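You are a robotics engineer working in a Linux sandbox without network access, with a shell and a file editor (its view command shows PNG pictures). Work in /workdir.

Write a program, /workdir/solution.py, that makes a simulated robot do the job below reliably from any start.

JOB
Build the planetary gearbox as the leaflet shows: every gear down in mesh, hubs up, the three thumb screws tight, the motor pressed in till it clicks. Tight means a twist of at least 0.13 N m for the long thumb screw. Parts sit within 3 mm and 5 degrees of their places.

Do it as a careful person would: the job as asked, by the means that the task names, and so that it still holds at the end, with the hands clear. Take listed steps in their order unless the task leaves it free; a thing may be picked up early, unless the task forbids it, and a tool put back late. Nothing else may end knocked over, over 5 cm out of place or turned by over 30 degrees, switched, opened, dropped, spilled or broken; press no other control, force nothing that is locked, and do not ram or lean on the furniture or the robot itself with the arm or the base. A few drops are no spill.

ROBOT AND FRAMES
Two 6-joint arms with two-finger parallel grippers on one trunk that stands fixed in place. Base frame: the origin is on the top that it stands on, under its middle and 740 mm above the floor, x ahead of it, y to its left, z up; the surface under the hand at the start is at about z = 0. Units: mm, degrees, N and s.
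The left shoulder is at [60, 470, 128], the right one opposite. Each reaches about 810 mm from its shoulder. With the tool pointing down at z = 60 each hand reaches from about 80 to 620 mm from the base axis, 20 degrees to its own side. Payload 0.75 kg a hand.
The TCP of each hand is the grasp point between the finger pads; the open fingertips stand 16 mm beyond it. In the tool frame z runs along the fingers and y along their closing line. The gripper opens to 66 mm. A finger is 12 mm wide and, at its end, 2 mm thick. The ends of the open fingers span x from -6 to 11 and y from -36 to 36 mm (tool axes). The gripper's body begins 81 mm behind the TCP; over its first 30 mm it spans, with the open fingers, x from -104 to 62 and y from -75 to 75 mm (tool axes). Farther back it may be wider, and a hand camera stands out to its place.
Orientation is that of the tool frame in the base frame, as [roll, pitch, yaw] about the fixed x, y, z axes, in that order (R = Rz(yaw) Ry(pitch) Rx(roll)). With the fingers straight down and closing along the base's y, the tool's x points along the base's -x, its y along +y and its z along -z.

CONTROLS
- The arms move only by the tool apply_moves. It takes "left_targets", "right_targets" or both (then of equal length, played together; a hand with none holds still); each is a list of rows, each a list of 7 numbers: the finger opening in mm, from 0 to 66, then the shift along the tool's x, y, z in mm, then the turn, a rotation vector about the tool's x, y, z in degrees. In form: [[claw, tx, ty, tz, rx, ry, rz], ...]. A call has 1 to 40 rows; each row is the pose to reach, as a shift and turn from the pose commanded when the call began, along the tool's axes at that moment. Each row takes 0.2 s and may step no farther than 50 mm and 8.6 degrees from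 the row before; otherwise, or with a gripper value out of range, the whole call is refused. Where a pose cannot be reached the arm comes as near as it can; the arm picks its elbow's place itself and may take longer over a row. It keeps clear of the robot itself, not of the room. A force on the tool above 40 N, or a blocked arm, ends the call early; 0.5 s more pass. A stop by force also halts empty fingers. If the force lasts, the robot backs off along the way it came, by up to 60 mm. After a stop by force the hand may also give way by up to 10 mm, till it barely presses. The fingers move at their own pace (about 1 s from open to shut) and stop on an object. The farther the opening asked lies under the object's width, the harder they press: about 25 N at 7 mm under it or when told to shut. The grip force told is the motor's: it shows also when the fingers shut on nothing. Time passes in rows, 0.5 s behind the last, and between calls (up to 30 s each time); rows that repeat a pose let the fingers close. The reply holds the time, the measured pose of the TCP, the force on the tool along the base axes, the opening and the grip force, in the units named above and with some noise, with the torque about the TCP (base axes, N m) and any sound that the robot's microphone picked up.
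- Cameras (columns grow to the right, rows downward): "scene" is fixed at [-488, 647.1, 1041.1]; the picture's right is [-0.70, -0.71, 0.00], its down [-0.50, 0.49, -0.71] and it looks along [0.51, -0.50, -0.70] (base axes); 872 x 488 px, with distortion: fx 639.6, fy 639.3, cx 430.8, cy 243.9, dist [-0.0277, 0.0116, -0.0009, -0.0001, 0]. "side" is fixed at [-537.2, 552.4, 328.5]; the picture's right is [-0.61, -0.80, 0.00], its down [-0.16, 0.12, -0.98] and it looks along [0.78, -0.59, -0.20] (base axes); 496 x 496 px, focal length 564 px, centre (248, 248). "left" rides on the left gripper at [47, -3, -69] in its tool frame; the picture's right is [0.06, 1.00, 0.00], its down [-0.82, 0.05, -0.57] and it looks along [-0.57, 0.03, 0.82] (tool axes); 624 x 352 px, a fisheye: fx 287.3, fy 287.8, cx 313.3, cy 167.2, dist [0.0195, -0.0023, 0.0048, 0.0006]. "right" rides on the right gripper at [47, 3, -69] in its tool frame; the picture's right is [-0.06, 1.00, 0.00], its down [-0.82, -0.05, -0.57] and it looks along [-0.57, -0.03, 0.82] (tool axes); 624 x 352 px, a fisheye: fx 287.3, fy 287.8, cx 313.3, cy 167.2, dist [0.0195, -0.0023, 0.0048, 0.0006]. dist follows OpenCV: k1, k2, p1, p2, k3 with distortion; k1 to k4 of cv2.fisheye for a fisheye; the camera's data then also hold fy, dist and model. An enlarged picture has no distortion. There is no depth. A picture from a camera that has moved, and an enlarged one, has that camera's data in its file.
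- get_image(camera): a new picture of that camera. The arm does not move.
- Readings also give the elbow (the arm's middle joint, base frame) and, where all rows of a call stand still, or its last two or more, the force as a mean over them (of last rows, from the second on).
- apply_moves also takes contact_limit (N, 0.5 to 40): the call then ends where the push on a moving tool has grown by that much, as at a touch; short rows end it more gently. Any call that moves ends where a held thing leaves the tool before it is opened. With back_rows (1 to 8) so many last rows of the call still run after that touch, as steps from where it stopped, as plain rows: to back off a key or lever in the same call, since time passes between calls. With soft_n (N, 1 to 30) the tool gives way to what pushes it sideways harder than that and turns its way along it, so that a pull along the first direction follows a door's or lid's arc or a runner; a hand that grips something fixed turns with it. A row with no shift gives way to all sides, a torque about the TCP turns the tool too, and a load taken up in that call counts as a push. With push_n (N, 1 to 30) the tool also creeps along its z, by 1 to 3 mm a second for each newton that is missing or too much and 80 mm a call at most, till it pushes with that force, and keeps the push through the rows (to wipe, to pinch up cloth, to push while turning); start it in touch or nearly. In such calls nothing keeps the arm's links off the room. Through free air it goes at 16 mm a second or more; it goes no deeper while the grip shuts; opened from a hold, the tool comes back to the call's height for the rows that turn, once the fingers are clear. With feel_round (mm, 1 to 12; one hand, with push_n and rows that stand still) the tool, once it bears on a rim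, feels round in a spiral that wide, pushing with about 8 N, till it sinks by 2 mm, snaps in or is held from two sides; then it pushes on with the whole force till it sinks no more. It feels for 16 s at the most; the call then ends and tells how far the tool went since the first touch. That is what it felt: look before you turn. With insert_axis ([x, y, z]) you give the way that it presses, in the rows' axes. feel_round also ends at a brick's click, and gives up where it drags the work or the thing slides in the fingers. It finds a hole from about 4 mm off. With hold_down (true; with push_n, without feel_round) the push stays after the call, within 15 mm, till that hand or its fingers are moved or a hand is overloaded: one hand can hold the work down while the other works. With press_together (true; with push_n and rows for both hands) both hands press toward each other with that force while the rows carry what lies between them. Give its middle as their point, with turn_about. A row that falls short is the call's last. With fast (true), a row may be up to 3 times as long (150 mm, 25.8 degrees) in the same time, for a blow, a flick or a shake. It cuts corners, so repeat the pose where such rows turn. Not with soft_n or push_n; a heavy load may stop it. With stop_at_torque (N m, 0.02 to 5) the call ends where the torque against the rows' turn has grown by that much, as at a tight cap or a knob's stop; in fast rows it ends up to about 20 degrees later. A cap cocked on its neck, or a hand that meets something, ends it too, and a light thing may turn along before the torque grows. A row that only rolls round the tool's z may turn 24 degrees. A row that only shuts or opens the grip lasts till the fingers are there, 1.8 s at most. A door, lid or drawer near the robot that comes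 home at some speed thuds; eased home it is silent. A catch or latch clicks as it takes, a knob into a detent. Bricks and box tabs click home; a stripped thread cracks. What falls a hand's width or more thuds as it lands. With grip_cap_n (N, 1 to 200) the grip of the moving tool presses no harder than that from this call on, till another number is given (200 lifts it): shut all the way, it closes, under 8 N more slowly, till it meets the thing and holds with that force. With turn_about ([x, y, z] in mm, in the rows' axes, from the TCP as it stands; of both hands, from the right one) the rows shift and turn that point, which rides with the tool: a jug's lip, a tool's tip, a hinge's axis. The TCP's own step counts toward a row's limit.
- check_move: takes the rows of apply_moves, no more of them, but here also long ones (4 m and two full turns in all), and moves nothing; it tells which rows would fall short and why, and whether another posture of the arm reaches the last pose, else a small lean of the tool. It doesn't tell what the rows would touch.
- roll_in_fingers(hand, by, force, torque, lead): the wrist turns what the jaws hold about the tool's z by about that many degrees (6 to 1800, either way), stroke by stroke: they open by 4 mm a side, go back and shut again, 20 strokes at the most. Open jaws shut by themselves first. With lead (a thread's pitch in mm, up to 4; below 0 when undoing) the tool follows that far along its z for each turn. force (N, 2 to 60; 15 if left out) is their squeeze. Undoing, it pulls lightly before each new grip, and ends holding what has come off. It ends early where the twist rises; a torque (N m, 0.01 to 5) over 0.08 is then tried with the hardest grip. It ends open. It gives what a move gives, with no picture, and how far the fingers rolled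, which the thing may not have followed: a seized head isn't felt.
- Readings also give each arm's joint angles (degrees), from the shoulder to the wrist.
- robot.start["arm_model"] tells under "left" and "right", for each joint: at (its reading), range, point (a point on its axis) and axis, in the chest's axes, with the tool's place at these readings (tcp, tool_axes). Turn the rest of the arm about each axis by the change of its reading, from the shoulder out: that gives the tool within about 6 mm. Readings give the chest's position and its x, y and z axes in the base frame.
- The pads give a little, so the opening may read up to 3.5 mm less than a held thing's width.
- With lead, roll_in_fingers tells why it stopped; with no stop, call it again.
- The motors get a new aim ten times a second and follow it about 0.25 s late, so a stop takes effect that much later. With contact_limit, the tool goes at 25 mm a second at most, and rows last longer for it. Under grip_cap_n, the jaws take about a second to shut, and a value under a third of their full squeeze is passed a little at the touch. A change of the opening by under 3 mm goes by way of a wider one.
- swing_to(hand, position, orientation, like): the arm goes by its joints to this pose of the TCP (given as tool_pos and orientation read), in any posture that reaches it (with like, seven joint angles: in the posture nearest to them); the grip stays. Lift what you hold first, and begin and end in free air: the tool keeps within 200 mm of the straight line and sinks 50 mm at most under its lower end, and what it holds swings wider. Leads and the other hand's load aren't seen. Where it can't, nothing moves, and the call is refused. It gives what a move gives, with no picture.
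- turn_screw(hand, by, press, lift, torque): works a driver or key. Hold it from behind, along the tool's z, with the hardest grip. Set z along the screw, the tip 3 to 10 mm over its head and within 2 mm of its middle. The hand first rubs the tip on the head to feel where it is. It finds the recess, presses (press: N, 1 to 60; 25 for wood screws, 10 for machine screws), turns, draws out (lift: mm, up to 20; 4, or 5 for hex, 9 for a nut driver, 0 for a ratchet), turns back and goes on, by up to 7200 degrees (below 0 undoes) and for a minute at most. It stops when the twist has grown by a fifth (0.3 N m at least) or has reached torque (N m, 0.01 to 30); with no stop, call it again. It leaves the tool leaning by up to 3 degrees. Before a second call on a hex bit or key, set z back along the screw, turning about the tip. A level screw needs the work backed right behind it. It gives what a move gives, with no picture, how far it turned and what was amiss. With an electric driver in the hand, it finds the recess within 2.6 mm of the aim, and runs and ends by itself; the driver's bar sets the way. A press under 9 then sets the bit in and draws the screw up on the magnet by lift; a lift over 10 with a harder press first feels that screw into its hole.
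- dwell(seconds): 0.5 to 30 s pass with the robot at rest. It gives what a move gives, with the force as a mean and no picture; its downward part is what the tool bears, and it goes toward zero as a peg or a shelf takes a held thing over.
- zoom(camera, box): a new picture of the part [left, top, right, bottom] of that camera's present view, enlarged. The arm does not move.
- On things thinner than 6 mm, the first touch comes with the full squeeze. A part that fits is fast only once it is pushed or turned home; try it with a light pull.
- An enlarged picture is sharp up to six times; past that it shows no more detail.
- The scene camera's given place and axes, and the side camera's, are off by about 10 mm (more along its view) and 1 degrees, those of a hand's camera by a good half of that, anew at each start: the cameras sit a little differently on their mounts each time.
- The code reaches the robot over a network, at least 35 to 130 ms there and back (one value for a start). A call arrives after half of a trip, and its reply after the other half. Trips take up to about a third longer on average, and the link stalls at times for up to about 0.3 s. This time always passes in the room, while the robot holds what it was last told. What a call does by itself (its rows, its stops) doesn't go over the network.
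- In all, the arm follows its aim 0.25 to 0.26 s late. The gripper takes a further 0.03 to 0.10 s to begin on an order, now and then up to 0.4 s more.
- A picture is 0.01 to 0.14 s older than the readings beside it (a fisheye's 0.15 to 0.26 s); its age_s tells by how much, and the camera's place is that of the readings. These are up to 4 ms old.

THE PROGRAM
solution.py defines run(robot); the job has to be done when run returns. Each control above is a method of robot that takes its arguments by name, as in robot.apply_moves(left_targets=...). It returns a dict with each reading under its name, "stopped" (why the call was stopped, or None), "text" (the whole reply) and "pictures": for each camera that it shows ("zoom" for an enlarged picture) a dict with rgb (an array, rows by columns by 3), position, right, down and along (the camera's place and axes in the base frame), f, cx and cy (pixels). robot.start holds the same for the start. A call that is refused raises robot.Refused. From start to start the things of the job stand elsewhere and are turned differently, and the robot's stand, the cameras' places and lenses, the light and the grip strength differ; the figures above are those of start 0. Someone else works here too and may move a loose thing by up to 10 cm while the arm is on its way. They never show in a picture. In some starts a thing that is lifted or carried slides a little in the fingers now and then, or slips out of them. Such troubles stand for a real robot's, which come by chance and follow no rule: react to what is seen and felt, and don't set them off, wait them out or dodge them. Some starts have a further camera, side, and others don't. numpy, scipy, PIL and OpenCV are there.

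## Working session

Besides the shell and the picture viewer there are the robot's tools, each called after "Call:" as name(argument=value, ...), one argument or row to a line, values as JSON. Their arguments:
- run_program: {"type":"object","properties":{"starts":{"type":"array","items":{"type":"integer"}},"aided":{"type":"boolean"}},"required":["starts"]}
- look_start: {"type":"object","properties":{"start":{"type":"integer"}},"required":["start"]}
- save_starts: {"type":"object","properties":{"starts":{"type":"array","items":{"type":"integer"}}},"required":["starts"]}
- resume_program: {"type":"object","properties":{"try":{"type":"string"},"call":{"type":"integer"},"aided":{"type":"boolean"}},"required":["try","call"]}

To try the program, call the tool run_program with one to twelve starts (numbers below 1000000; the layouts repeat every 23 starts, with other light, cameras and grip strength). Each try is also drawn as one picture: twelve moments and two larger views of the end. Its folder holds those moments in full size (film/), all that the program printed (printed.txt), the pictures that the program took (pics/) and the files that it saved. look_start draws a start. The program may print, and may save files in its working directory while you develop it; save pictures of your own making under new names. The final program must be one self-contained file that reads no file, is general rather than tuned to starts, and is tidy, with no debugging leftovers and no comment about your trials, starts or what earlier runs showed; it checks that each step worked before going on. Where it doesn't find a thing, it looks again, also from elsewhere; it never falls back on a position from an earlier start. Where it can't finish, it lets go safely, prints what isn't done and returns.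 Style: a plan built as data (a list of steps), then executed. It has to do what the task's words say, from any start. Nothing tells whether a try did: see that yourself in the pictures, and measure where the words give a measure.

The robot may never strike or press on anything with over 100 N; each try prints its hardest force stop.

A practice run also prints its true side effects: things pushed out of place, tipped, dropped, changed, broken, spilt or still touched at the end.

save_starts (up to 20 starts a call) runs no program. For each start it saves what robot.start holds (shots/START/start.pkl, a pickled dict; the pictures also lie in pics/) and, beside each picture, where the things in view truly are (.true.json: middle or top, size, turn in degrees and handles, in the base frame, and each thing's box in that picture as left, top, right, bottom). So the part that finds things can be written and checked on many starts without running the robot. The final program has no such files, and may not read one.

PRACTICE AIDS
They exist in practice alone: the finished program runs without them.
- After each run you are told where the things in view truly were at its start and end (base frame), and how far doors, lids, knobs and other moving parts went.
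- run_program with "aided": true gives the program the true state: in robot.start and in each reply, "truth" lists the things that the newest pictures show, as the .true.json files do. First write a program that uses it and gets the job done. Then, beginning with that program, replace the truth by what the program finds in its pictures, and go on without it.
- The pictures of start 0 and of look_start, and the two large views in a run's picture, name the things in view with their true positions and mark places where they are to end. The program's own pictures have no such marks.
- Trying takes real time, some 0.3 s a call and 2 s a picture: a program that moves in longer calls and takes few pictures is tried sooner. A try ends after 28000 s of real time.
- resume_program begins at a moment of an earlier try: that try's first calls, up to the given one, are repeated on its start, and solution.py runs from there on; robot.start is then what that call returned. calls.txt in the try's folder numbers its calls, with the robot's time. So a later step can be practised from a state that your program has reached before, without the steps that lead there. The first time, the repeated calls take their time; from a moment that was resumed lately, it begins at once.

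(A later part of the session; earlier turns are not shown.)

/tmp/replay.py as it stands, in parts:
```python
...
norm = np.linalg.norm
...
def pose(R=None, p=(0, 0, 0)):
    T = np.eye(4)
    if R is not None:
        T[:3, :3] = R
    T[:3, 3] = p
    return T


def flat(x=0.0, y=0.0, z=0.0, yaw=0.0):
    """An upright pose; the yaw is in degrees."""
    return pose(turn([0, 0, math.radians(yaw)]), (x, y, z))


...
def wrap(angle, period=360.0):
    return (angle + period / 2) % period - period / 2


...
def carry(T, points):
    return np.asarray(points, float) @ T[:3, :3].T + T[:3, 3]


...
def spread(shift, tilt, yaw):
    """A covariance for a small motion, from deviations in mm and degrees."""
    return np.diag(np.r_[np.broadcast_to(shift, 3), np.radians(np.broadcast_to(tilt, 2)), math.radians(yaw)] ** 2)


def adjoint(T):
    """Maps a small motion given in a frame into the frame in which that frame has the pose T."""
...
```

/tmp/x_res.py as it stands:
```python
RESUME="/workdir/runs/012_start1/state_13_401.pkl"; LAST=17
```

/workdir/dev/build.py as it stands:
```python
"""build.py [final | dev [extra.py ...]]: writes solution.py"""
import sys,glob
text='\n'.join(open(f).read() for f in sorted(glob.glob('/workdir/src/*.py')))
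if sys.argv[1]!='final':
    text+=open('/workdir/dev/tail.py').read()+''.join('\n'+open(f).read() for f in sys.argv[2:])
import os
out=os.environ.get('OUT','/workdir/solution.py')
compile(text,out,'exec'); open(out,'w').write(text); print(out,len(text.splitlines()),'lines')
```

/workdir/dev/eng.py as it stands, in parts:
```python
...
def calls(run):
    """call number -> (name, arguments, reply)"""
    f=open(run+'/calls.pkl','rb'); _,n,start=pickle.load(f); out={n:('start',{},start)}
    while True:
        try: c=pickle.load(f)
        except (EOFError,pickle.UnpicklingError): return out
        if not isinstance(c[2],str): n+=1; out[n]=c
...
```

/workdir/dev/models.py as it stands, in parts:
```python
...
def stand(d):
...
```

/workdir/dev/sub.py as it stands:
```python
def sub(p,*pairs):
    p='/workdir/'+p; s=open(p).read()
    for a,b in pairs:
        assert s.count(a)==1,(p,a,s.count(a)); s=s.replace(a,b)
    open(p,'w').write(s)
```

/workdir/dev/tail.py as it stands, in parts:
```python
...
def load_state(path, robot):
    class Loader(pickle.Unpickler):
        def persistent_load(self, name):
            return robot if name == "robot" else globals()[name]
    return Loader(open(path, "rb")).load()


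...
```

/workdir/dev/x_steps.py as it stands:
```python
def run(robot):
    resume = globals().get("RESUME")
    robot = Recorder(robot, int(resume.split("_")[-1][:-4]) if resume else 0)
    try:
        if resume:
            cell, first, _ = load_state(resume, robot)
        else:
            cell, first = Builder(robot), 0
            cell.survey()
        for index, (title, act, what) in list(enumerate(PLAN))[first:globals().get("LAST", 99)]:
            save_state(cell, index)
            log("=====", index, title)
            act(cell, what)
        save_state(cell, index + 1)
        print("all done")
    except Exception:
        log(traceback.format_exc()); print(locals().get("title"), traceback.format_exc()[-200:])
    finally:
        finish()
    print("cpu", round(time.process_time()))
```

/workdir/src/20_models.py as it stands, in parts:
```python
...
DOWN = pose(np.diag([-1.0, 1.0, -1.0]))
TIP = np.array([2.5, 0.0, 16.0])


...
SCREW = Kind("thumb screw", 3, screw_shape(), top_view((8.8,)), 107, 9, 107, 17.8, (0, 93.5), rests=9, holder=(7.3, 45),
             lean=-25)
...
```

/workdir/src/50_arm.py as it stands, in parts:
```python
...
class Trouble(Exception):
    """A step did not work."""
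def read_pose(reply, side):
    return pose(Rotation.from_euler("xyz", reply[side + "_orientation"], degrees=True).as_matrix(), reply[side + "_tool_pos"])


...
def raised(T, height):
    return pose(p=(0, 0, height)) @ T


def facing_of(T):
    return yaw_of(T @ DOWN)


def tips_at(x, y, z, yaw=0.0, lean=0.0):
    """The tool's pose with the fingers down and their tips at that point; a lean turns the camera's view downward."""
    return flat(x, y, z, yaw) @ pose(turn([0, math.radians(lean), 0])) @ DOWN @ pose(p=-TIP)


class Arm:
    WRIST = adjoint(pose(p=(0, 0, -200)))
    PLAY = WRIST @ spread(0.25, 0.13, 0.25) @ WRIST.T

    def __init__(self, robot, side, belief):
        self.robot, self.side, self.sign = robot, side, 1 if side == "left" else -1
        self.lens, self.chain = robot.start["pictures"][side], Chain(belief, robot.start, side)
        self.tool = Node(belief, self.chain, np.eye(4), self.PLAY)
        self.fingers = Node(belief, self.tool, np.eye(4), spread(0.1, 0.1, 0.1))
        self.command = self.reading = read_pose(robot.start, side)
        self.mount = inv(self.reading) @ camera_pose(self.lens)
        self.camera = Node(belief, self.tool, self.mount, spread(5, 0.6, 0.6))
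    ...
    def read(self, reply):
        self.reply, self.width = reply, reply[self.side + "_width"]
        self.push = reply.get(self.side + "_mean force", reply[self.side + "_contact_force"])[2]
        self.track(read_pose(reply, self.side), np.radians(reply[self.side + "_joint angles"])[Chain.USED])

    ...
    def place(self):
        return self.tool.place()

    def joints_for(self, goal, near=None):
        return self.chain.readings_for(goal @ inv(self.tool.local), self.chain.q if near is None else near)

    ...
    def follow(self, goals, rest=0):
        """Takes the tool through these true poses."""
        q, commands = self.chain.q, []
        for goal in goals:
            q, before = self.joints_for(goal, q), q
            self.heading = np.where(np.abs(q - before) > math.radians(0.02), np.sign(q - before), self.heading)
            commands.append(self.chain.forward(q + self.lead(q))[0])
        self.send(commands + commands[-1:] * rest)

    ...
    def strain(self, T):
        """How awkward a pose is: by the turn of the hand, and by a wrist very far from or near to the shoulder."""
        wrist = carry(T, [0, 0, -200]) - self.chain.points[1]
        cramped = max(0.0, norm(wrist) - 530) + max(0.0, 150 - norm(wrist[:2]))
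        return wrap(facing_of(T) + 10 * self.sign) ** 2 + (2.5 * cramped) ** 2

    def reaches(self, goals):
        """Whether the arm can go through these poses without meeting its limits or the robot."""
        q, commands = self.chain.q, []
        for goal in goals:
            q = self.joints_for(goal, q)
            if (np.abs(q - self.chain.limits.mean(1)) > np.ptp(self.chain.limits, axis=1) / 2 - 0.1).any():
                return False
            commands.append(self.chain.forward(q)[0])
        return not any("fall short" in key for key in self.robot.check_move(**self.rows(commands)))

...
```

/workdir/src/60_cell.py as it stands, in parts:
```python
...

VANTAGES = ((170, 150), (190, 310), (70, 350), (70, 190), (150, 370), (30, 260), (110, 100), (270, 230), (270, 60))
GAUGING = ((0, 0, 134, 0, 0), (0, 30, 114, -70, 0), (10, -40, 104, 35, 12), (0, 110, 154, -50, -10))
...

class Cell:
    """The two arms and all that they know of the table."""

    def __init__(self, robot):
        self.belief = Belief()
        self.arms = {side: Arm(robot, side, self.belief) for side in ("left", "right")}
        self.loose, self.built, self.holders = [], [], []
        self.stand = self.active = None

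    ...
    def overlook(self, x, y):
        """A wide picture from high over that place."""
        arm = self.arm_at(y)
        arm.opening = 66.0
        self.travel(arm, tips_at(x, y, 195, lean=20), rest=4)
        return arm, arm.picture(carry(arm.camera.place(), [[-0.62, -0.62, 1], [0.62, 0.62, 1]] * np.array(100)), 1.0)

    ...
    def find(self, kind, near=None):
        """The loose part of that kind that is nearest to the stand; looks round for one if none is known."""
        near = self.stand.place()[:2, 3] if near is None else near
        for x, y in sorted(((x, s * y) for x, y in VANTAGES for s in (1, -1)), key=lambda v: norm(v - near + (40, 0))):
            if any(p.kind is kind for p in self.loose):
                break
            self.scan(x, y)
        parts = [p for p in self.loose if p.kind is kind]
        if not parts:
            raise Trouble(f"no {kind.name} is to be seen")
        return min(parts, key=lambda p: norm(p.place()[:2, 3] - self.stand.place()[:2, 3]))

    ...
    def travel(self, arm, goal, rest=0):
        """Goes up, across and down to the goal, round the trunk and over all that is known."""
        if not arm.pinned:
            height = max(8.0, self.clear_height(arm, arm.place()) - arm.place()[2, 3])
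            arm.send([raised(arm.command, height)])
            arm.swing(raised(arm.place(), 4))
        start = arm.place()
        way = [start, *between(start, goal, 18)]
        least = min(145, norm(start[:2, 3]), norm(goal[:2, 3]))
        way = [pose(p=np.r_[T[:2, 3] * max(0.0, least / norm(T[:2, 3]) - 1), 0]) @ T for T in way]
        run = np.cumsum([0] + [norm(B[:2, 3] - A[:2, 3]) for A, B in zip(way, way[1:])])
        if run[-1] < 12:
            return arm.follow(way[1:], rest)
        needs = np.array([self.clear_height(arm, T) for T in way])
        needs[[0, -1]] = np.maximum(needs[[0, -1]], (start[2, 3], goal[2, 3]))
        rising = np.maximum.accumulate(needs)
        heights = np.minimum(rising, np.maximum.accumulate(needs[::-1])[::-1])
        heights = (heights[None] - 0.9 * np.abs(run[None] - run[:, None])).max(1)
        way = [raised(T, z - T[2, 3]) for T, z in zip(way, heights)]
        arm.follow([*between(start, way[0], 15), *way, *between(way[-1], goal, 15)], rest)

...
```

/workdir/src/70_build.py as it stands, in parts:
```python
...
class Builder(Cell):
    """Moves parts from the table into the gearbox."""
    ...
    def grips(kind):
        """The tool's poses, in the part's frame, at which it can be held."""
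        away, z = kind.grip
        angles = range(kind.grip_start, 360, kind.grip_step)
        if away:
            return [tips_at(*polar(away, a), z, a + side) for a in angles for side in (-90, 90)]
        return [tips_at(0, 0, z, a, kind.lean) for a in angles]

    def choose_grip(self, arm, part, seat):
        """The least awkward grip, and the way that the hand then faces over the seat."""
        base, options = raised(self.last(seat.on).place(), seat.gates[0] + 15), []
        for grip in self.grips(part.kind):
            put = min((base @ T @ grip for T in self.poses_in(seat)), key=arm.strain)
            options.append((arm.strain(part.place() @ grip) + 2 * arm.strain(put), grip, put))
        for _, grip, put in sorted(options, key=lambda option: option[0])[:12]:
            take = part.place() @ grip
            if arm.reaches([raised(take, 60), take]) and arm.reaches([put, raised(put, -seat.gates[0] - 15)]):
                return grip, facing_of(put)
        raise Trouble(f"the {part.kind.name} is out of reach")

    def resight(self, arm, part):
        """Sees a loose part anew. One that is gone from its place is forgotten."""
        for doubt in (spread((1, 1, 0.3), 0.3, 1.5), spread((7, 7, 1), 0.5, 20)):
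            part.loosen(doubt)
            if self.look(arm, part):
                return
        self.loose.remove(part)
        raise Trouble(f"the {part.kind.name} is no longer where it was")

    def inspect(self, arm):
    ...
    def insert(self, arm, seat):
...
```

```bash
cd /workdir; grep -v "fit ring\|fit stand\|arrive" runs/018_start1/log.txt | cut -c1-190 | head -150
```

```text
[401 0s] ===== 13 thumb screw 1 through the lid
[404 712s]   travel right to [ 132.49 -345.37  141.1 ] yaw -15 miss [-0.95  0.93  1.6 ]
[405 712s]       fit thumb screw: 0.44 n213 paint 1.0 d [ 0.74 -2.21 -3.72] [-0.41  0.31  0.5 ] chi 4.0 f869 0.1s
[405 712s]   resight [ 134.3  -345.36    9.94] yaw 0.8 tilt [0.39 0.06]
[409 720s]       fit thumb screw: 0.40 n221 paint 1.0 d [ 0.27 -0.37 -0.71] [-0.15  0.02  0.06] chi 1.2 f755 0.1s
[409 720s]   resight [ 134.6  -345.55    9.55] yaw 0.9 tilt [0.27 0.06]
[412 725s]   grip (8.8,) width 16.5 force 16.7 tips [ 135.19 -345.28  103.04] F [-0.46 -0.26  3.34]
[414 728s]       fit thumb screw: 0.55 n262 paint 1.0 d [-0.48 -0.13 -0.14] [-0.54  0.3  -0.12] chi 1.0 f772 0.1s
[414 728s]   inspect width 16.5 tips in part [ 0.5  -0.03 93.62] [ -42.89   -0.84 -100.45] yaw 15.1 tilt [ 6.11 24.51]
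[415 735s]   travel right to [209.25  -0.97 219.07] yaw 15 miss [-0.28 -0.56  4.  ]
[416 735s]       fit thumb screw: 0.60 n262 paint 1.0 d [-0.07 -0.05  0.07] [-0.06 -0.06 -0.04] chi 0.4 f770 0.0s
[416 735s]   inspect width 16.5 tips in part [ 0.62 -0.07 93.59] [ -42.89   -0.91 -100.43] yaw 15.0 tilt [ 6.03 24.46]
[417 735s]       fit lid: 0.62 n623 paint 1.0 d [ 0.4   0.42 -0.11] [ 0.08 -0.03  0.06] chi 0.7 f379 0.1s
[424 749s]   offset thumb screw [-0.13 -0.08 90.05] tilt 0.2 turn 0.0
[425 751s]   sink 11.5 tips [209.73  -0.6  201.61] F [0.09 1.1  1.88]
[425 751s]   offset thumb screw [ 0.02  0.03 77.07] tilt 0.3 turn 0.0
[426 755s]   sink 30.1 tips [209.29  -0.98 171.14] F [0.14 1.43 1.78]
[426 755s]   offset thumb screw [ 0.37 -0.3  46.6 ] tilt 0.3 turn 0.0
[427 758s]   sink 24.6 tips [209.52  -0.37 148.09] F [-0.25 -0.33  1.57]
[427 758s]   offset thumb screw [ 0.51  0.46 23.54] tilt 0.3 turn 0.0
[428 759s]   sink 1.5 tips [209.62  -0.77 146.58] F [0.22 1.05 1.92]
[428 759s]   offset thumb screw [ 0.68  0.07 22.04] tilt 0.3 turn 0.0
[429 762s]   sink 24.5 tips [210.31  -1.13 124.23] F [-1.15 -2.48  6.83]
[429 762s]   offset thumb screw [ 1.13 -0.15 -0.31] tilt 0.1 turn 0.0
[430 762s]       fit thumb screw: 0.55 n113 paint 1.0 d [-1.02  0.15  0.15] [ 0.06  0.44 -0.13] chi 1.0 f771 0.0s
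[430 762s]   inspect width 16.5 tips in part [ 0.84 -0.09 93.54] [-43.72  -1.02 -99.97] yaw 14.9 tilt [ 6.05 24.92]
[431 762s]       fit lid: 0.63 n668 paint 1.0 d [ 0.8   0.13 -0.03] [-0.04  0.02  0.15] chi 1.7 f375 0.2s
[431 762s]   offset thumb screw [ 0.36 -0.54 -0.58] tilt 0.3 turn 0.0
[432 765s]   grip (23.8,) width 23.6 force 0.1 tips [209.82  -1.12 124.  ] F [-0.15 -2.17 -0.75]
[434 767s]       fit lid: 0.62 n679 paint 1.0 d [ 0.18 -0.09  0.15] [-0.07  0.03  0.09] chi 0.8 f377 0.1s
[435 767s]       fit thumb screw: 0.40 n174 paint 1.0 d [ 0.13 -1.21  0.05] [-0.72 -0.16 -0.6 ] chi 1.6 f804 0.3s
[435 767s]   offset thumb screw [ 1.15 -1.25 -0.52] tilt 0.7 turn 0.0
[435 767s] ===== 14 thumb screw 2 through the lid
[438 774s]   travel right to [ 195.43 -345.18  140.31] yaw -15 miss [0.99 0.73 1.47]
[439 774s]       fit thumb screw: 0.50 n214 paint 1.0 d [ 0.69 -0.78 -2.19] [-0.04  0.25  0.14] chi 2.5 f857 0.1s
[439 774s]   resight [ 196.14 -345.39    9.91] yaw 0.6 tilt [0.15 0.33]
[441 777s]       fit thumb screw: 0.46 n220 paint 1.0 d [ 0.3  -0.34 -0.38] [-0.1  -0.08 -0.04] chi 0.8 f751 0.1s
[441 777s]   resight [ 196.38 -345.63    9.68] yaw 0.5 tilt [0.06 0.26]
[445 784s]   grip (8.8,) width 16.5 force 17.4 tips [ 196.9  -345.67  103.7 ] F [-0.26  0.9   2.18]
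[447 787s]       fit thumb screw: 0.59 n260 paint 1.0 d [-0.05  0.1  -0.07] [ 0.01 -0.08  0.12] chi 0.3 f773 0.1s
[447 787s]   inspect width 16.5 tips in part [ 0.26 -0.02 94.09] [ -42.92    0.06 -100.96] yaw 14.7 tilt [ 6.47 24.45]
[448 794s]   travel right to [143.97  50.72 219.73] yaw 54 miss [-1.78 -2.08  3.09]
[449 794s]       fit thumb screw: 0.64 n261 paint 1.0 d [-0.07  0.11  0.1 ] [-0.01 -0.14  0.03] chi 0.7 f774 0.0s
[449 794s]   inspect width 16.5 tips in part [ 0.48 -0.12 94.06] [ -42.94    0.15 -100.92] yaw 14.7 tilt [ 6.47 24.31]
[450 794s]       fit lid: 0.61 n771 paint 1.0 d [ 0.55  0.03 -0.12] [-0.05 -0.19  0.02] chi 0.8 f467 0.1s
[453 801s]   offset thumb screw [-0.37 -0.57 89.7 ] tilt 0.0 turn 0.0
[454 803s]   sink 11.1 tips [143.42  50.25 203.66] F [0.91 7.3  1.62]
[454 803s]   offset thumb screw [-0.41 -0.44 78.71] tilt 0.1 turn 0.0
[455 806s]   sink 31.7 tips [143.12  49.88 176.39] F [0.77 5.64 1.15]
[455 806s]   offset thumb screw [-0.25 -0.57 51.44] tilt 0.3 turn 0.0
[456 808s]   sink 4.4 tips [143.02  49.84 173.7 ] F [0.34 4.12 1.69]
[456 808s]   offset thumb screw [-0.51 -0.34 48.76] tilt 0.4 turn 0.0
[457 809s]   sink 1.8 tips [142.93  49.76 171.91] F [0.38 4.12 1.55]
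[457 809s]   offset thumb screw [-0.58 -0.44 46.96] tilt 0.4 turn 0.0
[458 812s]   sink 25.0 tips [143.39  49.6  152.17] F [0.24 1.69 1.66]
[458 812s]   offset thumb screw [ 0.17  0.74 27.24] tilt 1.2 turn 0.0
[459 814s]   sink 5.2 tips [143.22  49.64 149.18] F [ 0.06 -0.4   2.07]
[459 814s]   offset thumb screw [-0.03  0.97 24.25] tilt 1.3 turn 0.0
[460 815s]   sink 2.2 tips [143.45  50.18 147.49] F [0.07 0.31 2.5 ]
[460 815s]   offset thumb screw [ 0.2   1.69 22.57] tilt 1.4 turn 0.0
[461 818s]   sink 25.1 tips [143.7   50.49 124.53] F [-0.88 -0.72  9.26]
[461 818s]   offset thumb screw [ 0.64  2.56 -0.39] tilt 1.7 turn 0.0
[462 818s]       fit thumb screw: 0.54 n114 paint 1.0 d [-2.55 -0.84  0.29] [-0.4   1.74  0.44] chi 2.9 f774 0.0s
[462 818s]   inspect width 16.5 tips in part [ 0.23  0.04 93.83] [-44.75  -1.23 -99.77] yaw 15.3 tilt [ 6.34 25.87]
[463 818s]       fit lid: 0.53 n788 paint 1.0 d [ 0.68 -0.05  0.39] [ 0.06 -0.11 -0.21] chi 1.5 f375 0.1s
[463 818s]   offset thumb screw [ 0.64 -0.18 -0.51] tilt 0.4 turn 0.0
[464 821s]   grip (23.8,) width 23.6 force 0.1 tips [143.1   50.65 124.43] F [-0.49  1.69  1.01]
[466 823s]       fit lid: 0.57 n810 paint 1.0 d [ 0.07  0.24 -0.36] [ 0.   -0.03 -0.09] chi 1.1 f375 0.1s
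[467 823s]       fit thumb screw: 0.43 n174 paint 1.0 d [ 0.37 -0.71 -0.41] [-0.36 -0.05  0.2 ] chi 1.1 f786 0.3s
[467 823s]   offset thumb screw [ 1.21 -0.04 -0.72] tilt 0.7 turn 0.0
[467 823s] ===== 15 thumb screw 3 through the lid
[468 829s]   travel right to [ 200. -320.  205.] yaw 0 miss [ 0.63 -0.27 -0.83]
[469 834s]   travel left to [110. 100. 195.] yaw 0 miss [-1.17  0.61 -1.72]
[471 838s]   travel left to [200. 320. 205.] yaw 0 miss [-1.1   1.28 -0.71]
[472 843s]   travel right to [ 110. -100.  195.] yaw 0 miss [ 0.59  0.34 -2.55]
[474 848s]   travel right to [ 200. -320.  205.] yaw 0 miss [ 0.14 -0.26 -1.61]
[475 852s]   travel left to [170. 150. 195.] yaw 0 miss [-0.66  0.01 -0.95]
[477 855s]   travel left to [270.  60. 195.] yaw 0 miss [-0.25  0.27 -1.76]
[479 860s]   travel left to [200. 320. 205.] yaw 0 miss [-0.59  0.29  0.39]
[480 866s]   travel right to [270. -60. 195.] yaw 0 miss [-0.36  0.62 -3.21]
[481 866s]       fit thumb screw: 0.19 n202 paint 1.0 d [ 4.39 -2.96 -9.77] [ -0.01   0.73 -10.41] chi 2.1 f503 0.1s
[482 870s]   travel right to [ 170. -150.  195.] yaw 0 miss [-0.59  0.88 -1.73]
[483 870s]       fit thumb screw: 0.16 n219 paint 1.0 d [-2.01  0.54  1.56] [-0.3  -0.27 -3.42] chi 0.8 f503 0.1s
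[483 870s]       fit thumb screw: 0.19 n169 paint 1.0 d [-3.84 -2.75 -0.2 ] [ 0.31 -0.55  4.45] chi 1.9 f503 0.1s
[483 870s]       fit thumb screw: 0.17 n173 paint 1.0 d [ 9.02  3.26 -9.42] [  0.76  -0.11 -28.5 ] chi 2.3 f503 0.1s
[484 873s]   travel right to [ 200. -320.  205.] yaw 0 miss [ 1.64 -0.39  0.86]
[485 878s]   travel left to [ 70. 190. 195.] yaw 0 miss [-0.32  0.91 -1.48]
[487 881s]   travel left to [200. 320. 205.] yaw 0 miss [-0.6   1.63 -0.43]
[488 885s]   travel right to [  70. -190.  195.] yaw 0 miss [ 1.3  -0.26 -2.61]
[490 889s]   travel right to [ 200. -320.  205.] yaw 0 miss [ 0.59  0.03 -1.33]
[491 892s]   travel left to [270. 230. 195.] yaw 0 miss [-1.31  0.2  -0.94]
[492 892s]       fit thumb screw: 0.15 n214 paint 1.0 d [ 12.1   -4.21 -10.32] [  0.52   0.41 -12.13] chi 2.8 f503 0.2s
[493 898s]   travel left to [ 30. 260. 195.] yaw 0 miss [-0.24 -0.47  0.35]
[494 898s]       fit thumb screw: 0.15 n191 paint 1.0 d [  4.27   4.64 -10.92] [  0.     0.32 -13.98] chi 2.4 f503 0.1s
[495 901s]   travel left to [200. 320. 205.] yaw 0 miss [-0.9   0.4  -0.49]
[496 905s]   travel right to [ 270. -230.  195.] yaw 0 miss [ 0.35  0.97 -2.33]
[497 905s]       fit thumb screw: 0.21 n161 paint 1.0 d [ 0.88  1.54 -5.  ] [-0.51  0.38 -7.15] chi 1.4 f503 0.1s
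[497 905s]       fit thumb screw: 0.11 n202 paint 1.0 d [ -1.26  -8.62 -10.06] [ 0.91 -0.32  4.34] chi 3.3 f503 0.1s
[497 905s]       fit thumb screw: 0.24 n287 paint 1.0 d [ 5.99 -9.31  6.52] [-1.11 -0.29  2.37] chi 6.2 f503 0.1s
[498 910s]   travel right to [  30. -260.  195.] yaw 0 miss [ 1.38 -0.24 -0.67]
[500 914s]   travel right to [ 200. -320.  205.] yaw 0 miss [ 0.31 -0.67 -1.84]
[501 916s]   travel left to [190. 310. 195.] yaw 0 miss [-0.88 -0.62 -0.69]
[502 916s]       fit thumb screw: 0.12 n133 paint 1.0 d [ 6.88  9.59 -7.73] [-0.63  0.24 -7.33] chi 3.0 f503 0.1s
[502 916s]       fit thumb screw: 0.12 n180 paint 1.0 d [-1.75  0.3   1.15] [  0.49   0.42 -16.47] chi 1.2 f503 0.1s
[503 918s]   travel left to [200. 320. 205.] yaw 0 miss [ 0.28 -0.31  0.78]
[504 920s]   travel right to [ 190. -310.  195.] yaw 0 miss [ 0.02 -0.01 -2.01]
[505 920s]       fit thumb screw: 0.14 n171 paint 1.0 d [-0.8  -2.4  -5.52] [ 0.36 -0.42 27.73] chi 1.5 f503 0.1s
[506 922s]   travel right to [ 200. -320.  205.] yaw 0 miss [ 1.05  0.5  -0.34]
[507 926s]   travel left to [ 70. 350. 195.] yaw 0 miss [-0.41 -0.67  0.58]
[508 926s]       fit thumb screw: 0.25 n169 paint 1.0 d [  4.9   -1.13 -25.01] [ 0.57 -0.45 -1.17] chi 4.9 f503 0.1s
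[509 929s]   travel left to [200. 320. 205.] yaw 0 miss [-1.51  0.46 -0.85]
[510 933s]   travel right to [  70. -350.  195.] yaw 0 miss [ 1.54 -0.13  0.07]
[511 933s]       fit thumb screw: 0.34 n162 paint 1.0 d [0.52 0.09 2.69] [-0.06 -0.25  0.69] chi 0.7 f503 0.1s
[512 933s]       fit thumb screw: 0.64 n159 paint 1.0 d [ 3.43  2.38 -1.26] [ 1.21 -1.67 -0.18] chi 3.5 f1634 0.1s
[515 935s]    * apply_moves {'stopped': 'stopped in row 6 (right hand): the arm was blocked (upper arm on something outside); the commanded pose is now the measured one', 'hardest press of b
[515 935s]   TROUBLE in travel : the right arm did not get through: stopped in row 6 (right hand): the arm was blocked (upper arm on something outside); the commanded pose is now the measure
[515 935s] Traceback (most recent call last):
  File "solution.py", line 1575, in run
    act(cell, what)
    ~~~^^^^^^^^^^^^
  File "solution.py", line 1346, in fit_part
    arm = self.pick(self.find(seat.kind), seat)
  File "solution.py", line 1272, in pick
    self.travel(arm, raised(part.place() @ grip, over + 22), rest=4)
    ~~~~~~~~~~~^^^^^^^^^^^^^^^^^^^^^^^^^^^^^^^^^^^^^^^^^^^^^^^^^^^^^
  File "solution.py", line 1504, in call
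    out = plain(self, *a, **k)
  File "solution.py", line 1149, in travel
    arm.follow([*between(start, way[0], 15), *way, *between(way[-1], goal, 15)], rest)
    ~~~~~~~~~~^^^^^^^^^^^^^^^^^^^^^^^^^^^^^^^^^^^^^^^^^^^^^^^^^^^^^^^^^^^^^^^^^^^^^^^^
  File "solution.py", line 900, in follow
    self.send(commands + commands[-1:] * rest)
    ~~~~~~~~~^^^^^^^^^^^^^^^^^^^^^^^^^^^^^^^^^
  File "solution.py", line 891, in send
    raise Trouble(f"the {self.side} arm did not get through: {fault}")
<run_path>.Trouble: the right arm did not get through: stopped in row 6 (right hand): the arm was blocked (upper arm on something outside); the commanded pose is now the measured one
```

View /workdir/runs/018_start1/film.png

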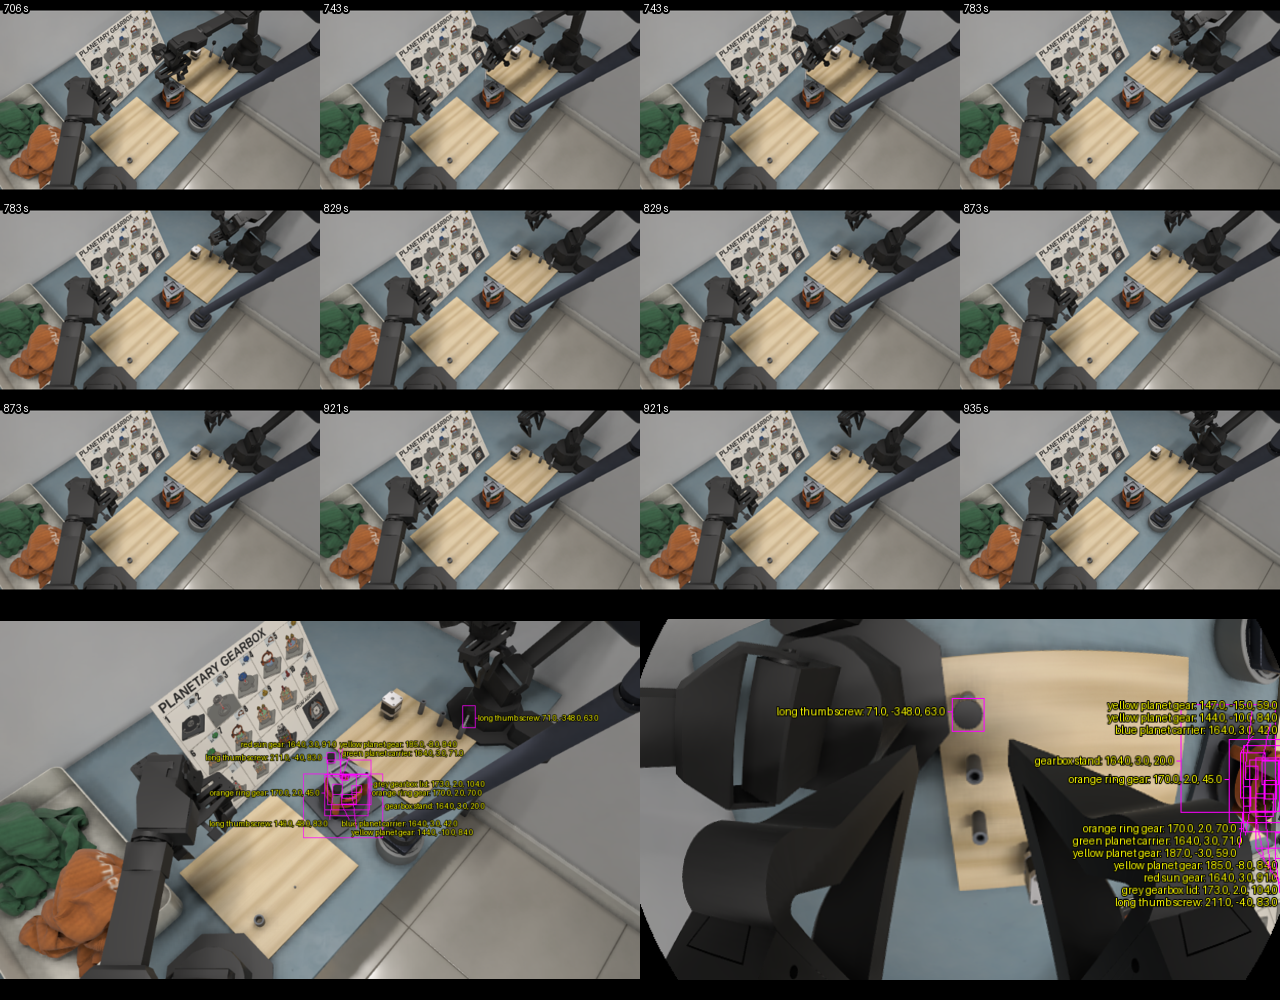

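```bash
cd /workdir; cat > /tmp/a1.py <<'EOF'
exec(open('/workdir/dev/eng.py').read())
C=calls('runs/018_start1')
for c in (404,498,510,513,514,515):
    name,k,r=C[c]
    print(c,name,len(k.get('right_targets',[])),np.round(k['right_targets'][-1],1))
    print('   ',r.get('right_tool_pos'),r.get('right_orientation'),r.get('right_joint angles'),r.get('right_elbow'),r.get('right_contact_force'))
print(C[515][2]['text'])
print(np.round(C[515][1]['right_targets'],1))
print(C[514][2]['text'])
EOF
python3 /tmp/a1.py
```

```text
404 apply_moves 27 [  31.8  -25.9 -348.4    0.9    0.6  -24.5    6.4]
    [131.5, -341.8, 159.5] [177.0, 26.4, 162.6] [96.5, -40.4, 0.0, 141.4, -25.3, 87.6, 116.1] [77.0, -618.0, 395.1] [-0.2, 2.9, 1.2]
498 apply_moves 21 [ 66.  226.6 -36.3  78.2  -1.3  -0.6  -0.3]
    [42.3, -260.7, 203.8] [-178.5, -17.7, 177.5] [78.5, -26.8, 0.0, 122.3, 17.3, 89.1, 79.7] [44.0, -550.0, 423.1] [1.9, 3.6, 1.4]
510 apply_moves 15 [ 66.  125.2 -33.9  10.4   0.7  20.4   0. ]
    [82.0, -352.4, 205.8] [-178.2, -18.1, 177.1] [55.1, -41.2, 0.0, 130.7, 14.6, 101.5, 59.2] [-27.0, -594.9, 393.2] [-0.2, 2.0, 0.6]
513 check_move 2 [ 66.  -16.8  10.8  86.7  -4.4 -46.7  -1. ]
    None None None None None
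514 check_move 2 [ 66.  -56.2 324.4  45.   -2.4 -44.8  -5.4]
    None None None None None
515 apply_moves 18 [ 31.8  -4.5  11.1  53.2  -4.8 -46.7  -0.8]
    [83.3, -351.1, 204.1] [-178.4, -9.7, 175.6] [64.7, -43.9, 0.0, 131.0, 8.6, 97.8, 69.8] [-9.9, -618.9, 385.8] [2.8, -0.3, -0.7]
t: 935.2
left_tool_pos: [203.4, 311.7, 220.5]
left_orientation: [-178.3, 0.6, 179.5]
left_contact_force: [1.3, -0.8, 0.9]
left_torque: [0.02, 0.06, 0.02]
left_width: 65.7
left_grip_force: 0.1
left_joint angles: [47.1, -28.8, 0.0, 118.7, 0.7, 88.5, 46.6]
left_elbow: [-3.1, 537.9, 420.0]
right_tool_pos: [83.3, -351.1, 204.1]
right_orientation: [-178.4, -9.7, 175.6]
right_contact_force: [2.8, -0.3, -0.7]
right_torque: [0.12, -0.13, -0.03]
right_width: 31.9
right_grip_force: 0.0
right_joint angles: [64.7, -43.9, 0.0, 131.0, 8.6, 97.8, 69.8]
right_elbow: [-9.9, -618.9, 385.8]
right joints allow a turn about the tool's z of: [100.0, -240.0]
the right upper arm leant on something, up to 68 N
chest position: [0.1, 0.1, 128.1]
chest axes: [[1.0, 0.0, 0.0], [0.0, 1.0, 0.0], [0.0, 0.0, 1.0]]
hardest press of base, trunk or arm so far: 66 N
stops so far: 1
stopped in row 6 (right hand): the arm was blocked (upper arm on something outside); the commanded pose is now the measured one
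[[ 31.8  -1.   -0.2  -0.6  -0.1  -0.3   0.2]
 [ 31.8  -1.   -0.2  -0.6  -0.1  -0.3   0.2]
 [ 31.8  -2.    1.    0.4  -0.7  -6.    0.2]
 [ 31.8  -1.2   2.2   1.4  -1.3 -11.3   0.1]
 [ 31.8  -0.2   3.5   2.4  -1.9 -16.4  -0.1]
 [ 31.8   1.    4.8   3.5  -2.6 -21.6  -0.2]
 [ 31.8   2.    5.9   5.8  -2.4 -26.8  -0.2]
 [ 31.8   3.6   7.2   6.9  -3.  -32.   -0.3]
 [ 31.8   5.3   8.3   8.2  -3.7 -37.1  -0.4]
 [ 31.8   7.    9.2   9.6  -4.3 -42.2  -0.5]
 [ 31.8   8.7   9.9  11.1  -4.8 -47.3  -0.6]
 [ 31.8   4.8  10.4  25.9  -4.8 -46.8  -0.6]
 [ 31.8   0.2  10.7  39.5  -4.8 -46.8  -0.7]
 [ 31.8  -4.5  11.1  53.2  -4.8 -46.7  -0.8]
 [ 31.8  -4.5  11.1  53.2  -4.8 -46.7  -0.8]
 [ 31.8  -4.5  11.1  53.2  -4.8 -46.7  -0.8]
 [ 31.8  -4.5  11.1  53.2  -4.8 -46.7  -0.8]
 [ 31.8  -4.5  11.1  53.2  -4.8 -46.7  -0.8]]
every row is in reach
```

```bash
cd /workdir; ls runs/018_start1/film; python3 - <<'EOF'
import cv2,glob
a=cv2.imread('/workdir/start0/pics/000_side.png'); b=cv2.imread(sorted(glob.glob('/workdir/runs/018_start1/film/*'))[11]); print(a.shape,b.shape)
import numpy as np
b=cv2.resize(b,None,fx=496/b.shape[0],fy=496/b.shape[0])
cv2.imwrite('/workdir/view/m1.png',np.hstack([a,b]))
EOF
```

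```text
00_706s.png
01_743s.png
02_743s.png
03_783s.png
04_783s.png
05_829s.png
06_829s.png
07_873s.png
08_873s.png
09_921s.png
10_921s.png
11_935s.png
(496, 496, 3) (400, 640, 3)
```

View /workdir/view/m1.png

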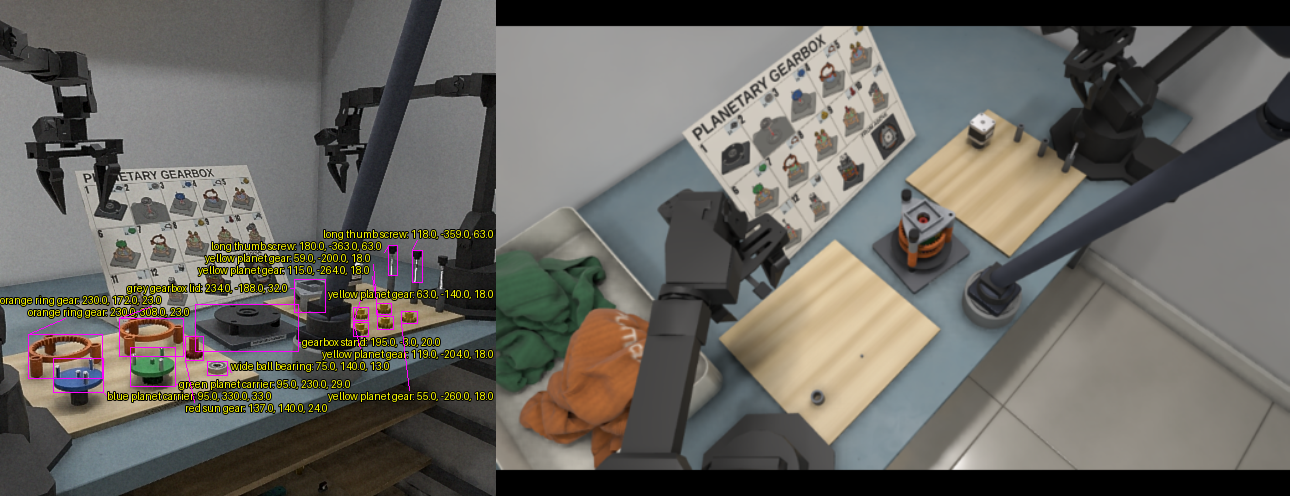

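```bash
cd /workdir; cat > /tmp/e5.py <<'EOF'
import sys; sys.path.insert(0,'/workdir/dev')
from sub import sub
sub('src/50_arm.py',
('''        """How awkward a pose is: by the turn of the hand, and by a wrist very far from or near to the shoulder."""
        wrist = carry(T, [0, 0, -200]) - self.chain.points[1]
        cramped = max(0.0, norm(wrist) - 530) + max(0.0, 150 - norm(wrist[:2]))
        return wrap(facing_of(T) + 10 * self.sign) ** 2 + (2.5 * cramped) ** 2
''','''        """How awkward a pose is: by the turn of the hand, the stretch of the arm and the room behind the elbow."""
        wrist = carry(T, WRIST) - self.chain.points[1]
        roll = wrap(math.degrees(math.atan2(wrist[1], wrist[0])) - facing_of(T))
        excess = np.array([2.5 * (norm(wrist) - 530), 6 * (abs(roll) - 150), 6 * (25 - self.elbow_room(T))])
        return wrap(facing_of(T) + 10 * self.sign) ** 2 + (excess.clip(0) ** 2).sum()

    def elbow_room(self, T):
        """How much farther the elbow may swing outward at that pose of the tool."""
        wrist = carry(T, WRIST) - self.chain.points[1]
        rise = math.atan2(wrist[2], norm(wrist[:2])) + math.acos(min(1.0, norm(wrist) / (2 * self.LINK)))
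        return self.ELBOW_ROOM[self.side] - self.sign * self.LINK * math.cos(rise) * wrist[1] / norm(wrist[:2])
'''),
('''    WRIST = adjoint(pose(p=(0, 0, -200)))
    PLAY = WRIST @ spread(0.25, 0.13, 0.25) @ WRIST.T
''','''    PLAY = adjoint(pose(p=WRIST)) @ spread(0.25, 0.13, 0.25) @ adjoint(pose(p=WRIST)).T
    LINK = 303.0
    ELBOW_ROOM = {"left": 220.0, "right": 130.0}    # a wall stands behind the right arm
'''),
('''        q, commands = self.chain.q, []
        for goal in goals:
            q, before''','''        if min(map(self.elbow_room, goals)) < min(0.0, self.elbow_room(self.place())):
            raise Trouble(f"the {self.side} elbow would come too near the wall")
        q, commands = self.chain.q, []
        for goal in goals:
            q, before'''),
('''            if (np.abs(q - self.chain.limits.mean(1)) > np.ptp(self.chain.limits, axis=1) / 2 - 0.1).any():
                return False
''','''            leeway = np.ptp(self.chain.limits, axis=1) / 2 - np.abs(q - self.chain.limits.mean(1))
            if leeway.min() < 0.1 or self.elbow_room(goal) < 3:
                return False
'''))
sub('src/20_models.py',("TIP = np.array([2.5, 0.0, 16.0])\n","TIP, WRIST = np.array([2.5, 0.0, 16.0]), np.array([0.0, 0.0, -200.0])\n"))
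sub('src/60_cell.py',
("VANTAGES = ((170, 150), (190, 310), (70, 350), (70, 190), (150, 370), (30, 260), (110, 100), (270, 230), (270, 60))",
 "VANTAGES = ((170, 150), (190, 310), (70, 335), (70, 190), (150, 360), (30, 260), (110, 100), (270, 230), (270, 60))"),
("        self.travel(arm, tips_at(x, y, 195, lean=20), rest=4)\n",
 "        self.travel(arm, min((tips_at(x, y, 195, yaw * arm.sign, 20) for yaw in (0, -40, -80)), key=arm.strain), rest=4)\n"),
('''        for x, y in sorted(((x, s * y) for x, y in VANTAGES for s in (1, -1)), key=lambda v: norm(v - near + (40, 0))):
''','''        places = [(x, sign * y) for x, y in VANTAGES for sign in (1, -1)]
        for x, y in sorted(places, key=lambda place: (place[1] * near[1] < 0, norm(place - near + (40, 0)))):
'''),
("near = self.stand.place()[:2, 3] if near is None else near","near = self.homes.get(kind, self.stand.place()[:2, 3]) if near is None else near"),
("        self.loose, self.built, self.holders = [], [], []\n","        self.loose, self.built, self.holders, self.homes = [], [], [], {}\n"),
('''        least = min(145, norm(start[:2, 3]), norm(goal[:2, 3]))
        way = [pose(p=np.r_[T[:2, 3] * max(0.0, least / norm(T[:2, 3]) - 1), 0]) @ T for T in way]
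''','''        way = keep_off(keep_off(way, WRIST, arm.chain.points[1], 195), (0, 0, 0), (0, 0, 0), 145)
'''),
('''class Cell:''','''def keep_off(way, point, centre, distance):
    """Bends the way so that this point of the tool comes no nearer to an upright axis than it need."""
    rays = [(carry(T, point) - centre) * (1, 1, 0) for T in way]
    least = min(distance, norm(rays[0]), norm(rays[-1]))
    return [pose(p=ray * max(0.0, least / norm(ray) - 1)) @ T for T, ray in zip(way, rays)]


class Cell:'''))
sub('src/70_build.py',
('''            options.append((arm.strain(part.place() @ grip) + 2 * arm.strain(put), grip, put))''',
 '''            options.append((arm.strain(raised(part.place() @ grip, 60)) + 2 * arm.strain(put), grip, put))'''),
('''        self.loose.remove(part)
        if kind.holder:''','''        self.loose.remove(part)
        self.homes[kind] = part.place()[:2, 3]
        if kind.holder:'''))
sub('dev/x_steps.py',('''            cell, first, _ = load_state(resume, robot)
''','''            cell, first, _ = load_state(resume, robot)
            for key, value in globals().get("PATCH", {}).items():
                cell.__dict__.setdefault(key, value)
'''))
EOF
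python3 /tmp/e5.py; cat > /tmp/a2.py <<'EOF'
exec(open('/workdir/dev/eng.py').read())
for f in sorted(glob.glob('/workdir/src/[6-8]*.py')): exec(open(f).read())
s=pickle.load(open('/workdir/shots/1/start.pkl','rb'))
class R: start=s
b=Builder(R); arm=b.arms['right']
for x,y in [(17,-345),(17,-363),(56,-363),(71,-348),(90,-363),(118,-363),(150,-363),(209,-363)]:
    o=[(arm.strain(raised(flat(x,y,9)@g,60)),g) for g in b.grips(SCREW)]; c,g=min(o,key=lambda a:a[0]); T=raised(flat(x,y,9)@g,60)
    print(x,y,round(c**.5),round(facing_of(T)),round(arm.elbow_room(T)),np.degrees(arm.joints_for(T)))
for x,y in VANTAGES:
    T=min((tips_at(x,-y,195,yaw*arm.sign,20) for yaw in (0,-40,-80)),key=arm.strain); print(x,y,round(facing_of(T)),round(arm.elbow_room(T)))
print(arm.elbow_room(tips_at(200,-320,205)))
for p,o,e in (([131.5, -341.8, 159.5],[177.0, 26.4, 162.6],618),([82.0, -352.4, 205.8],[-178.2, -18.1, 177.1],594.9)):
    print(arm.elbow_room(read_pose({'r_tool_pos':p,'r_orientation':o},'r')),600-e)
EOF
python3 /tmp/a2.py
```

```text
17 -345 5 15 46 [141.66 -36.86 135.43 -19.92  96.53 126.98]
17 -363 5 15 50 [146.93 -39.23 136.71 -18.55  99.3  131.58]
56 -363 62 -30 17 [118.16 -35.23 134.51 -13.15 101.97 147.8 ]
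71 -348 55 -45 28 [105.69 -30.83 131.8  -12.14 100.87 150.66]
90 -363 93 -60 16 [ 94.5  -32.44 132.83 -10.71 102.18 154.29]
118 -363 80 90 59 [ 17.33 -62.03 144.8   23.75  89.38 -71.32]
150 -363 65 75 61 [ 17.51 -59.6  144.27  21.06  81.85 -58.06]
209 -363 35 45 36 [ 27.15 -52.89 142.41   8.09  66.78 -19.53]
170 150 0 189
190 310 0 105
70 335 40 30
70 190 0 122
150 360 0 73
30 260 0 45
110 100 0 214
270 230 0 176
270 60 0 294
60.258696215750334
-22.055002397713196 -18
2.29448548798743 5.100000000000023
```

```bash
cd /workdir; python3 - <<'EOF'
import sys; sys.path.insert(0,'/workdir/dev')
from sub import sub
sub('src/50_arm.py',('''        excess = np.array([2.5 * (norm(wrist) - 530), 6 * (abs(roll) - 150), 6 * (25 - self.elbow_room(T))])
''','''        excess = np.array([2.5 * (norm(wrist) - 530), 3 * (150 - norm(wrist[:2])), 6 * (abs(roll) - 150),
                           6 * (25 - self.elbow_room(T))])
'''))
EOF
python3 /tmp/a2.py | head -17; ls runs/018_start1/*.pkl; echo 'RESUME="/workdir/runs/018_start1/state_15_467.pkl"; LAST=20; PATCH={"homes":{SCREW:np.array([130.,-345])}}' > /tmp/x_res.py; python3 dev/build.py dev dev/x_steps.py /tmp/x_res.py
```

```text
17 -345 5 15 46 [141.66 -36.86 135.43 -19.92  96.53 126.98]
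17 -363 5 15 50 [146.93 -39.23 136.71 -18.55  99.3  131.58]
56 -363 62 -30 17 [118.16 -35.23 134.51 -13.15 101.97 147.8 ]
71 -348 55 -45 28 [105.69 -30.83 131.8  -12.14 100.87 150.66]
90 -363 93 -60 16 [ 94.5  -32.44 132.83 -10.71 102.18 154.29]
118 -363 89 -60 16 [ 85.79 -32.45 132.84 -13.95 100.35 145.76]
150 -363 70 -60 24 [ 76.09 -31.37 132.15 -17.16  97.4  136.57]
209 -363 55 -45 33 [ 63.1  -31.17 132.03 -23.67  87.58 110.84]
170 150 0 189
190 310 0 105
70 335 40 30
70 190 0 122
150 360 0 73
30 260 0 45
110 100 0 214
270 230 0 176
270 60 0 294
runs/018_start1/calls.pkl
runs/018_start1/state_13_401.pkl
runs/018_start1/state_14_435.pkl
runs/018_start1/state_15_467.pkl
runs/018_start1/views.pkl
/workdir/solution.py 1606 lines
```

Call:
resume_program(
  try="018_start1",
  call=467,
)

```text
start 1: the program ran to its end; ended at 1497 s after 99 calls; force stops 0; side effects: none; picture: runs/019_start1/film.png
truly, at the start (base frame, mm): gearbox stand middle [164.0, 3.0, 20.0], turned -99.0 degrees; wide ball bearing middle [75.0, 140.0, 13.0], turned -90.0 degrees; blue planet carrier middle [95.0, 330.0, 33.0], turned -90.0 degrees; green planet carrier middle [95.0, 230.0, 29.0], turned -90.0 degrees; orange ring gear middle [230.0, 308.0, 23.0], turned -90.0 degrees; yellow planet gear middle [123.0, -132.0, 18.0], turned -90.0 degrees; yellow planet gear middle [123.0, -192.0, 18.0], turned -83.0 degrees; yellow planet gear middle [123.0, -252.0, 18.0], turned -76.0 degrees; orange ring gear middle [230.0, 172.0, 23.0], turned -90.0 degrees; yellow planet gear middle [63.0, -132.0, 18.0], turned -90.0 degrees; yellow planet gear middle [63.0, -192.0, 18.0], turned -83.0 degrees; yellow planet gear middle [63.0, -252.0, 18.0], turned -76.0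 degrees; red sun gear middle [137.0, 140.0, 24.0], turned -90.0 degrees; grey gearbox lid middle [237.0, -168.0, 32.0], turned -90.0 degrees; long thumb screw middle [195.0, -348.0, 63.0], turned -90.0 degrees; long thumb screw middle [133.0, -348.0, 63.0], turned -90.0 degrees
truly, at the end (base frame, mm): gearbox stand middle [159.0, -1.0, 20.0], turned -96.0 degrees; blue planet carrier middle [159.0, -1.0, 42.0], turned -40.0 degrees; green planet carrier middle [159.0, -1.0, 71.0], turned -54.0 degrees; orange ring gear middle [166.0, -2.0, 70.0], turned -96.0 degrees; yellow planet gear middle [151.0, 21.0, 59.0], turned -86.0 degrees; yellow planet gear middle [183.0, -6.0, 59.0], turned -87.0 degrees; yellow planet gear middle [140.0, -15.0, 84.0], turned -60.0 degrees; orange ring gear middle [166.0, -2.0, 45.0], turned -96.0 degrees; yellow planet gear middle [144.0, -20.0, 59.0], turned -88.0 degrees; yellow planet gear middle [157.0, 22.0, 84.0], turned -87.0 degrees; yellow planet gear middle [181.0, -11.0, 84.0], turned -59.0 degrees; red sun gear middle [159.0, -1.0, 91.0], turned -80.0 degrees; grey gearbox lid middle [169.0, -2.0, 103.0], turned -96.0 degrees; long thumb screw middle [139.0, 43.0, 79.0], turned -17.0 degrees; long thumb screw middle [207.0, -6.0, 81.0], turned -116.0 degrees; long thumb screw middle [131.0, -40.0, 79.0], turned -54.0 degrees
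the motor into the lid side} arm did not get through: {fault}")
<run_path>.Trouble: the right arm did not get through: stopped in row 9 (right hand): the held thing left the tool; the commanded pose is now the measured one

cpu 16
```

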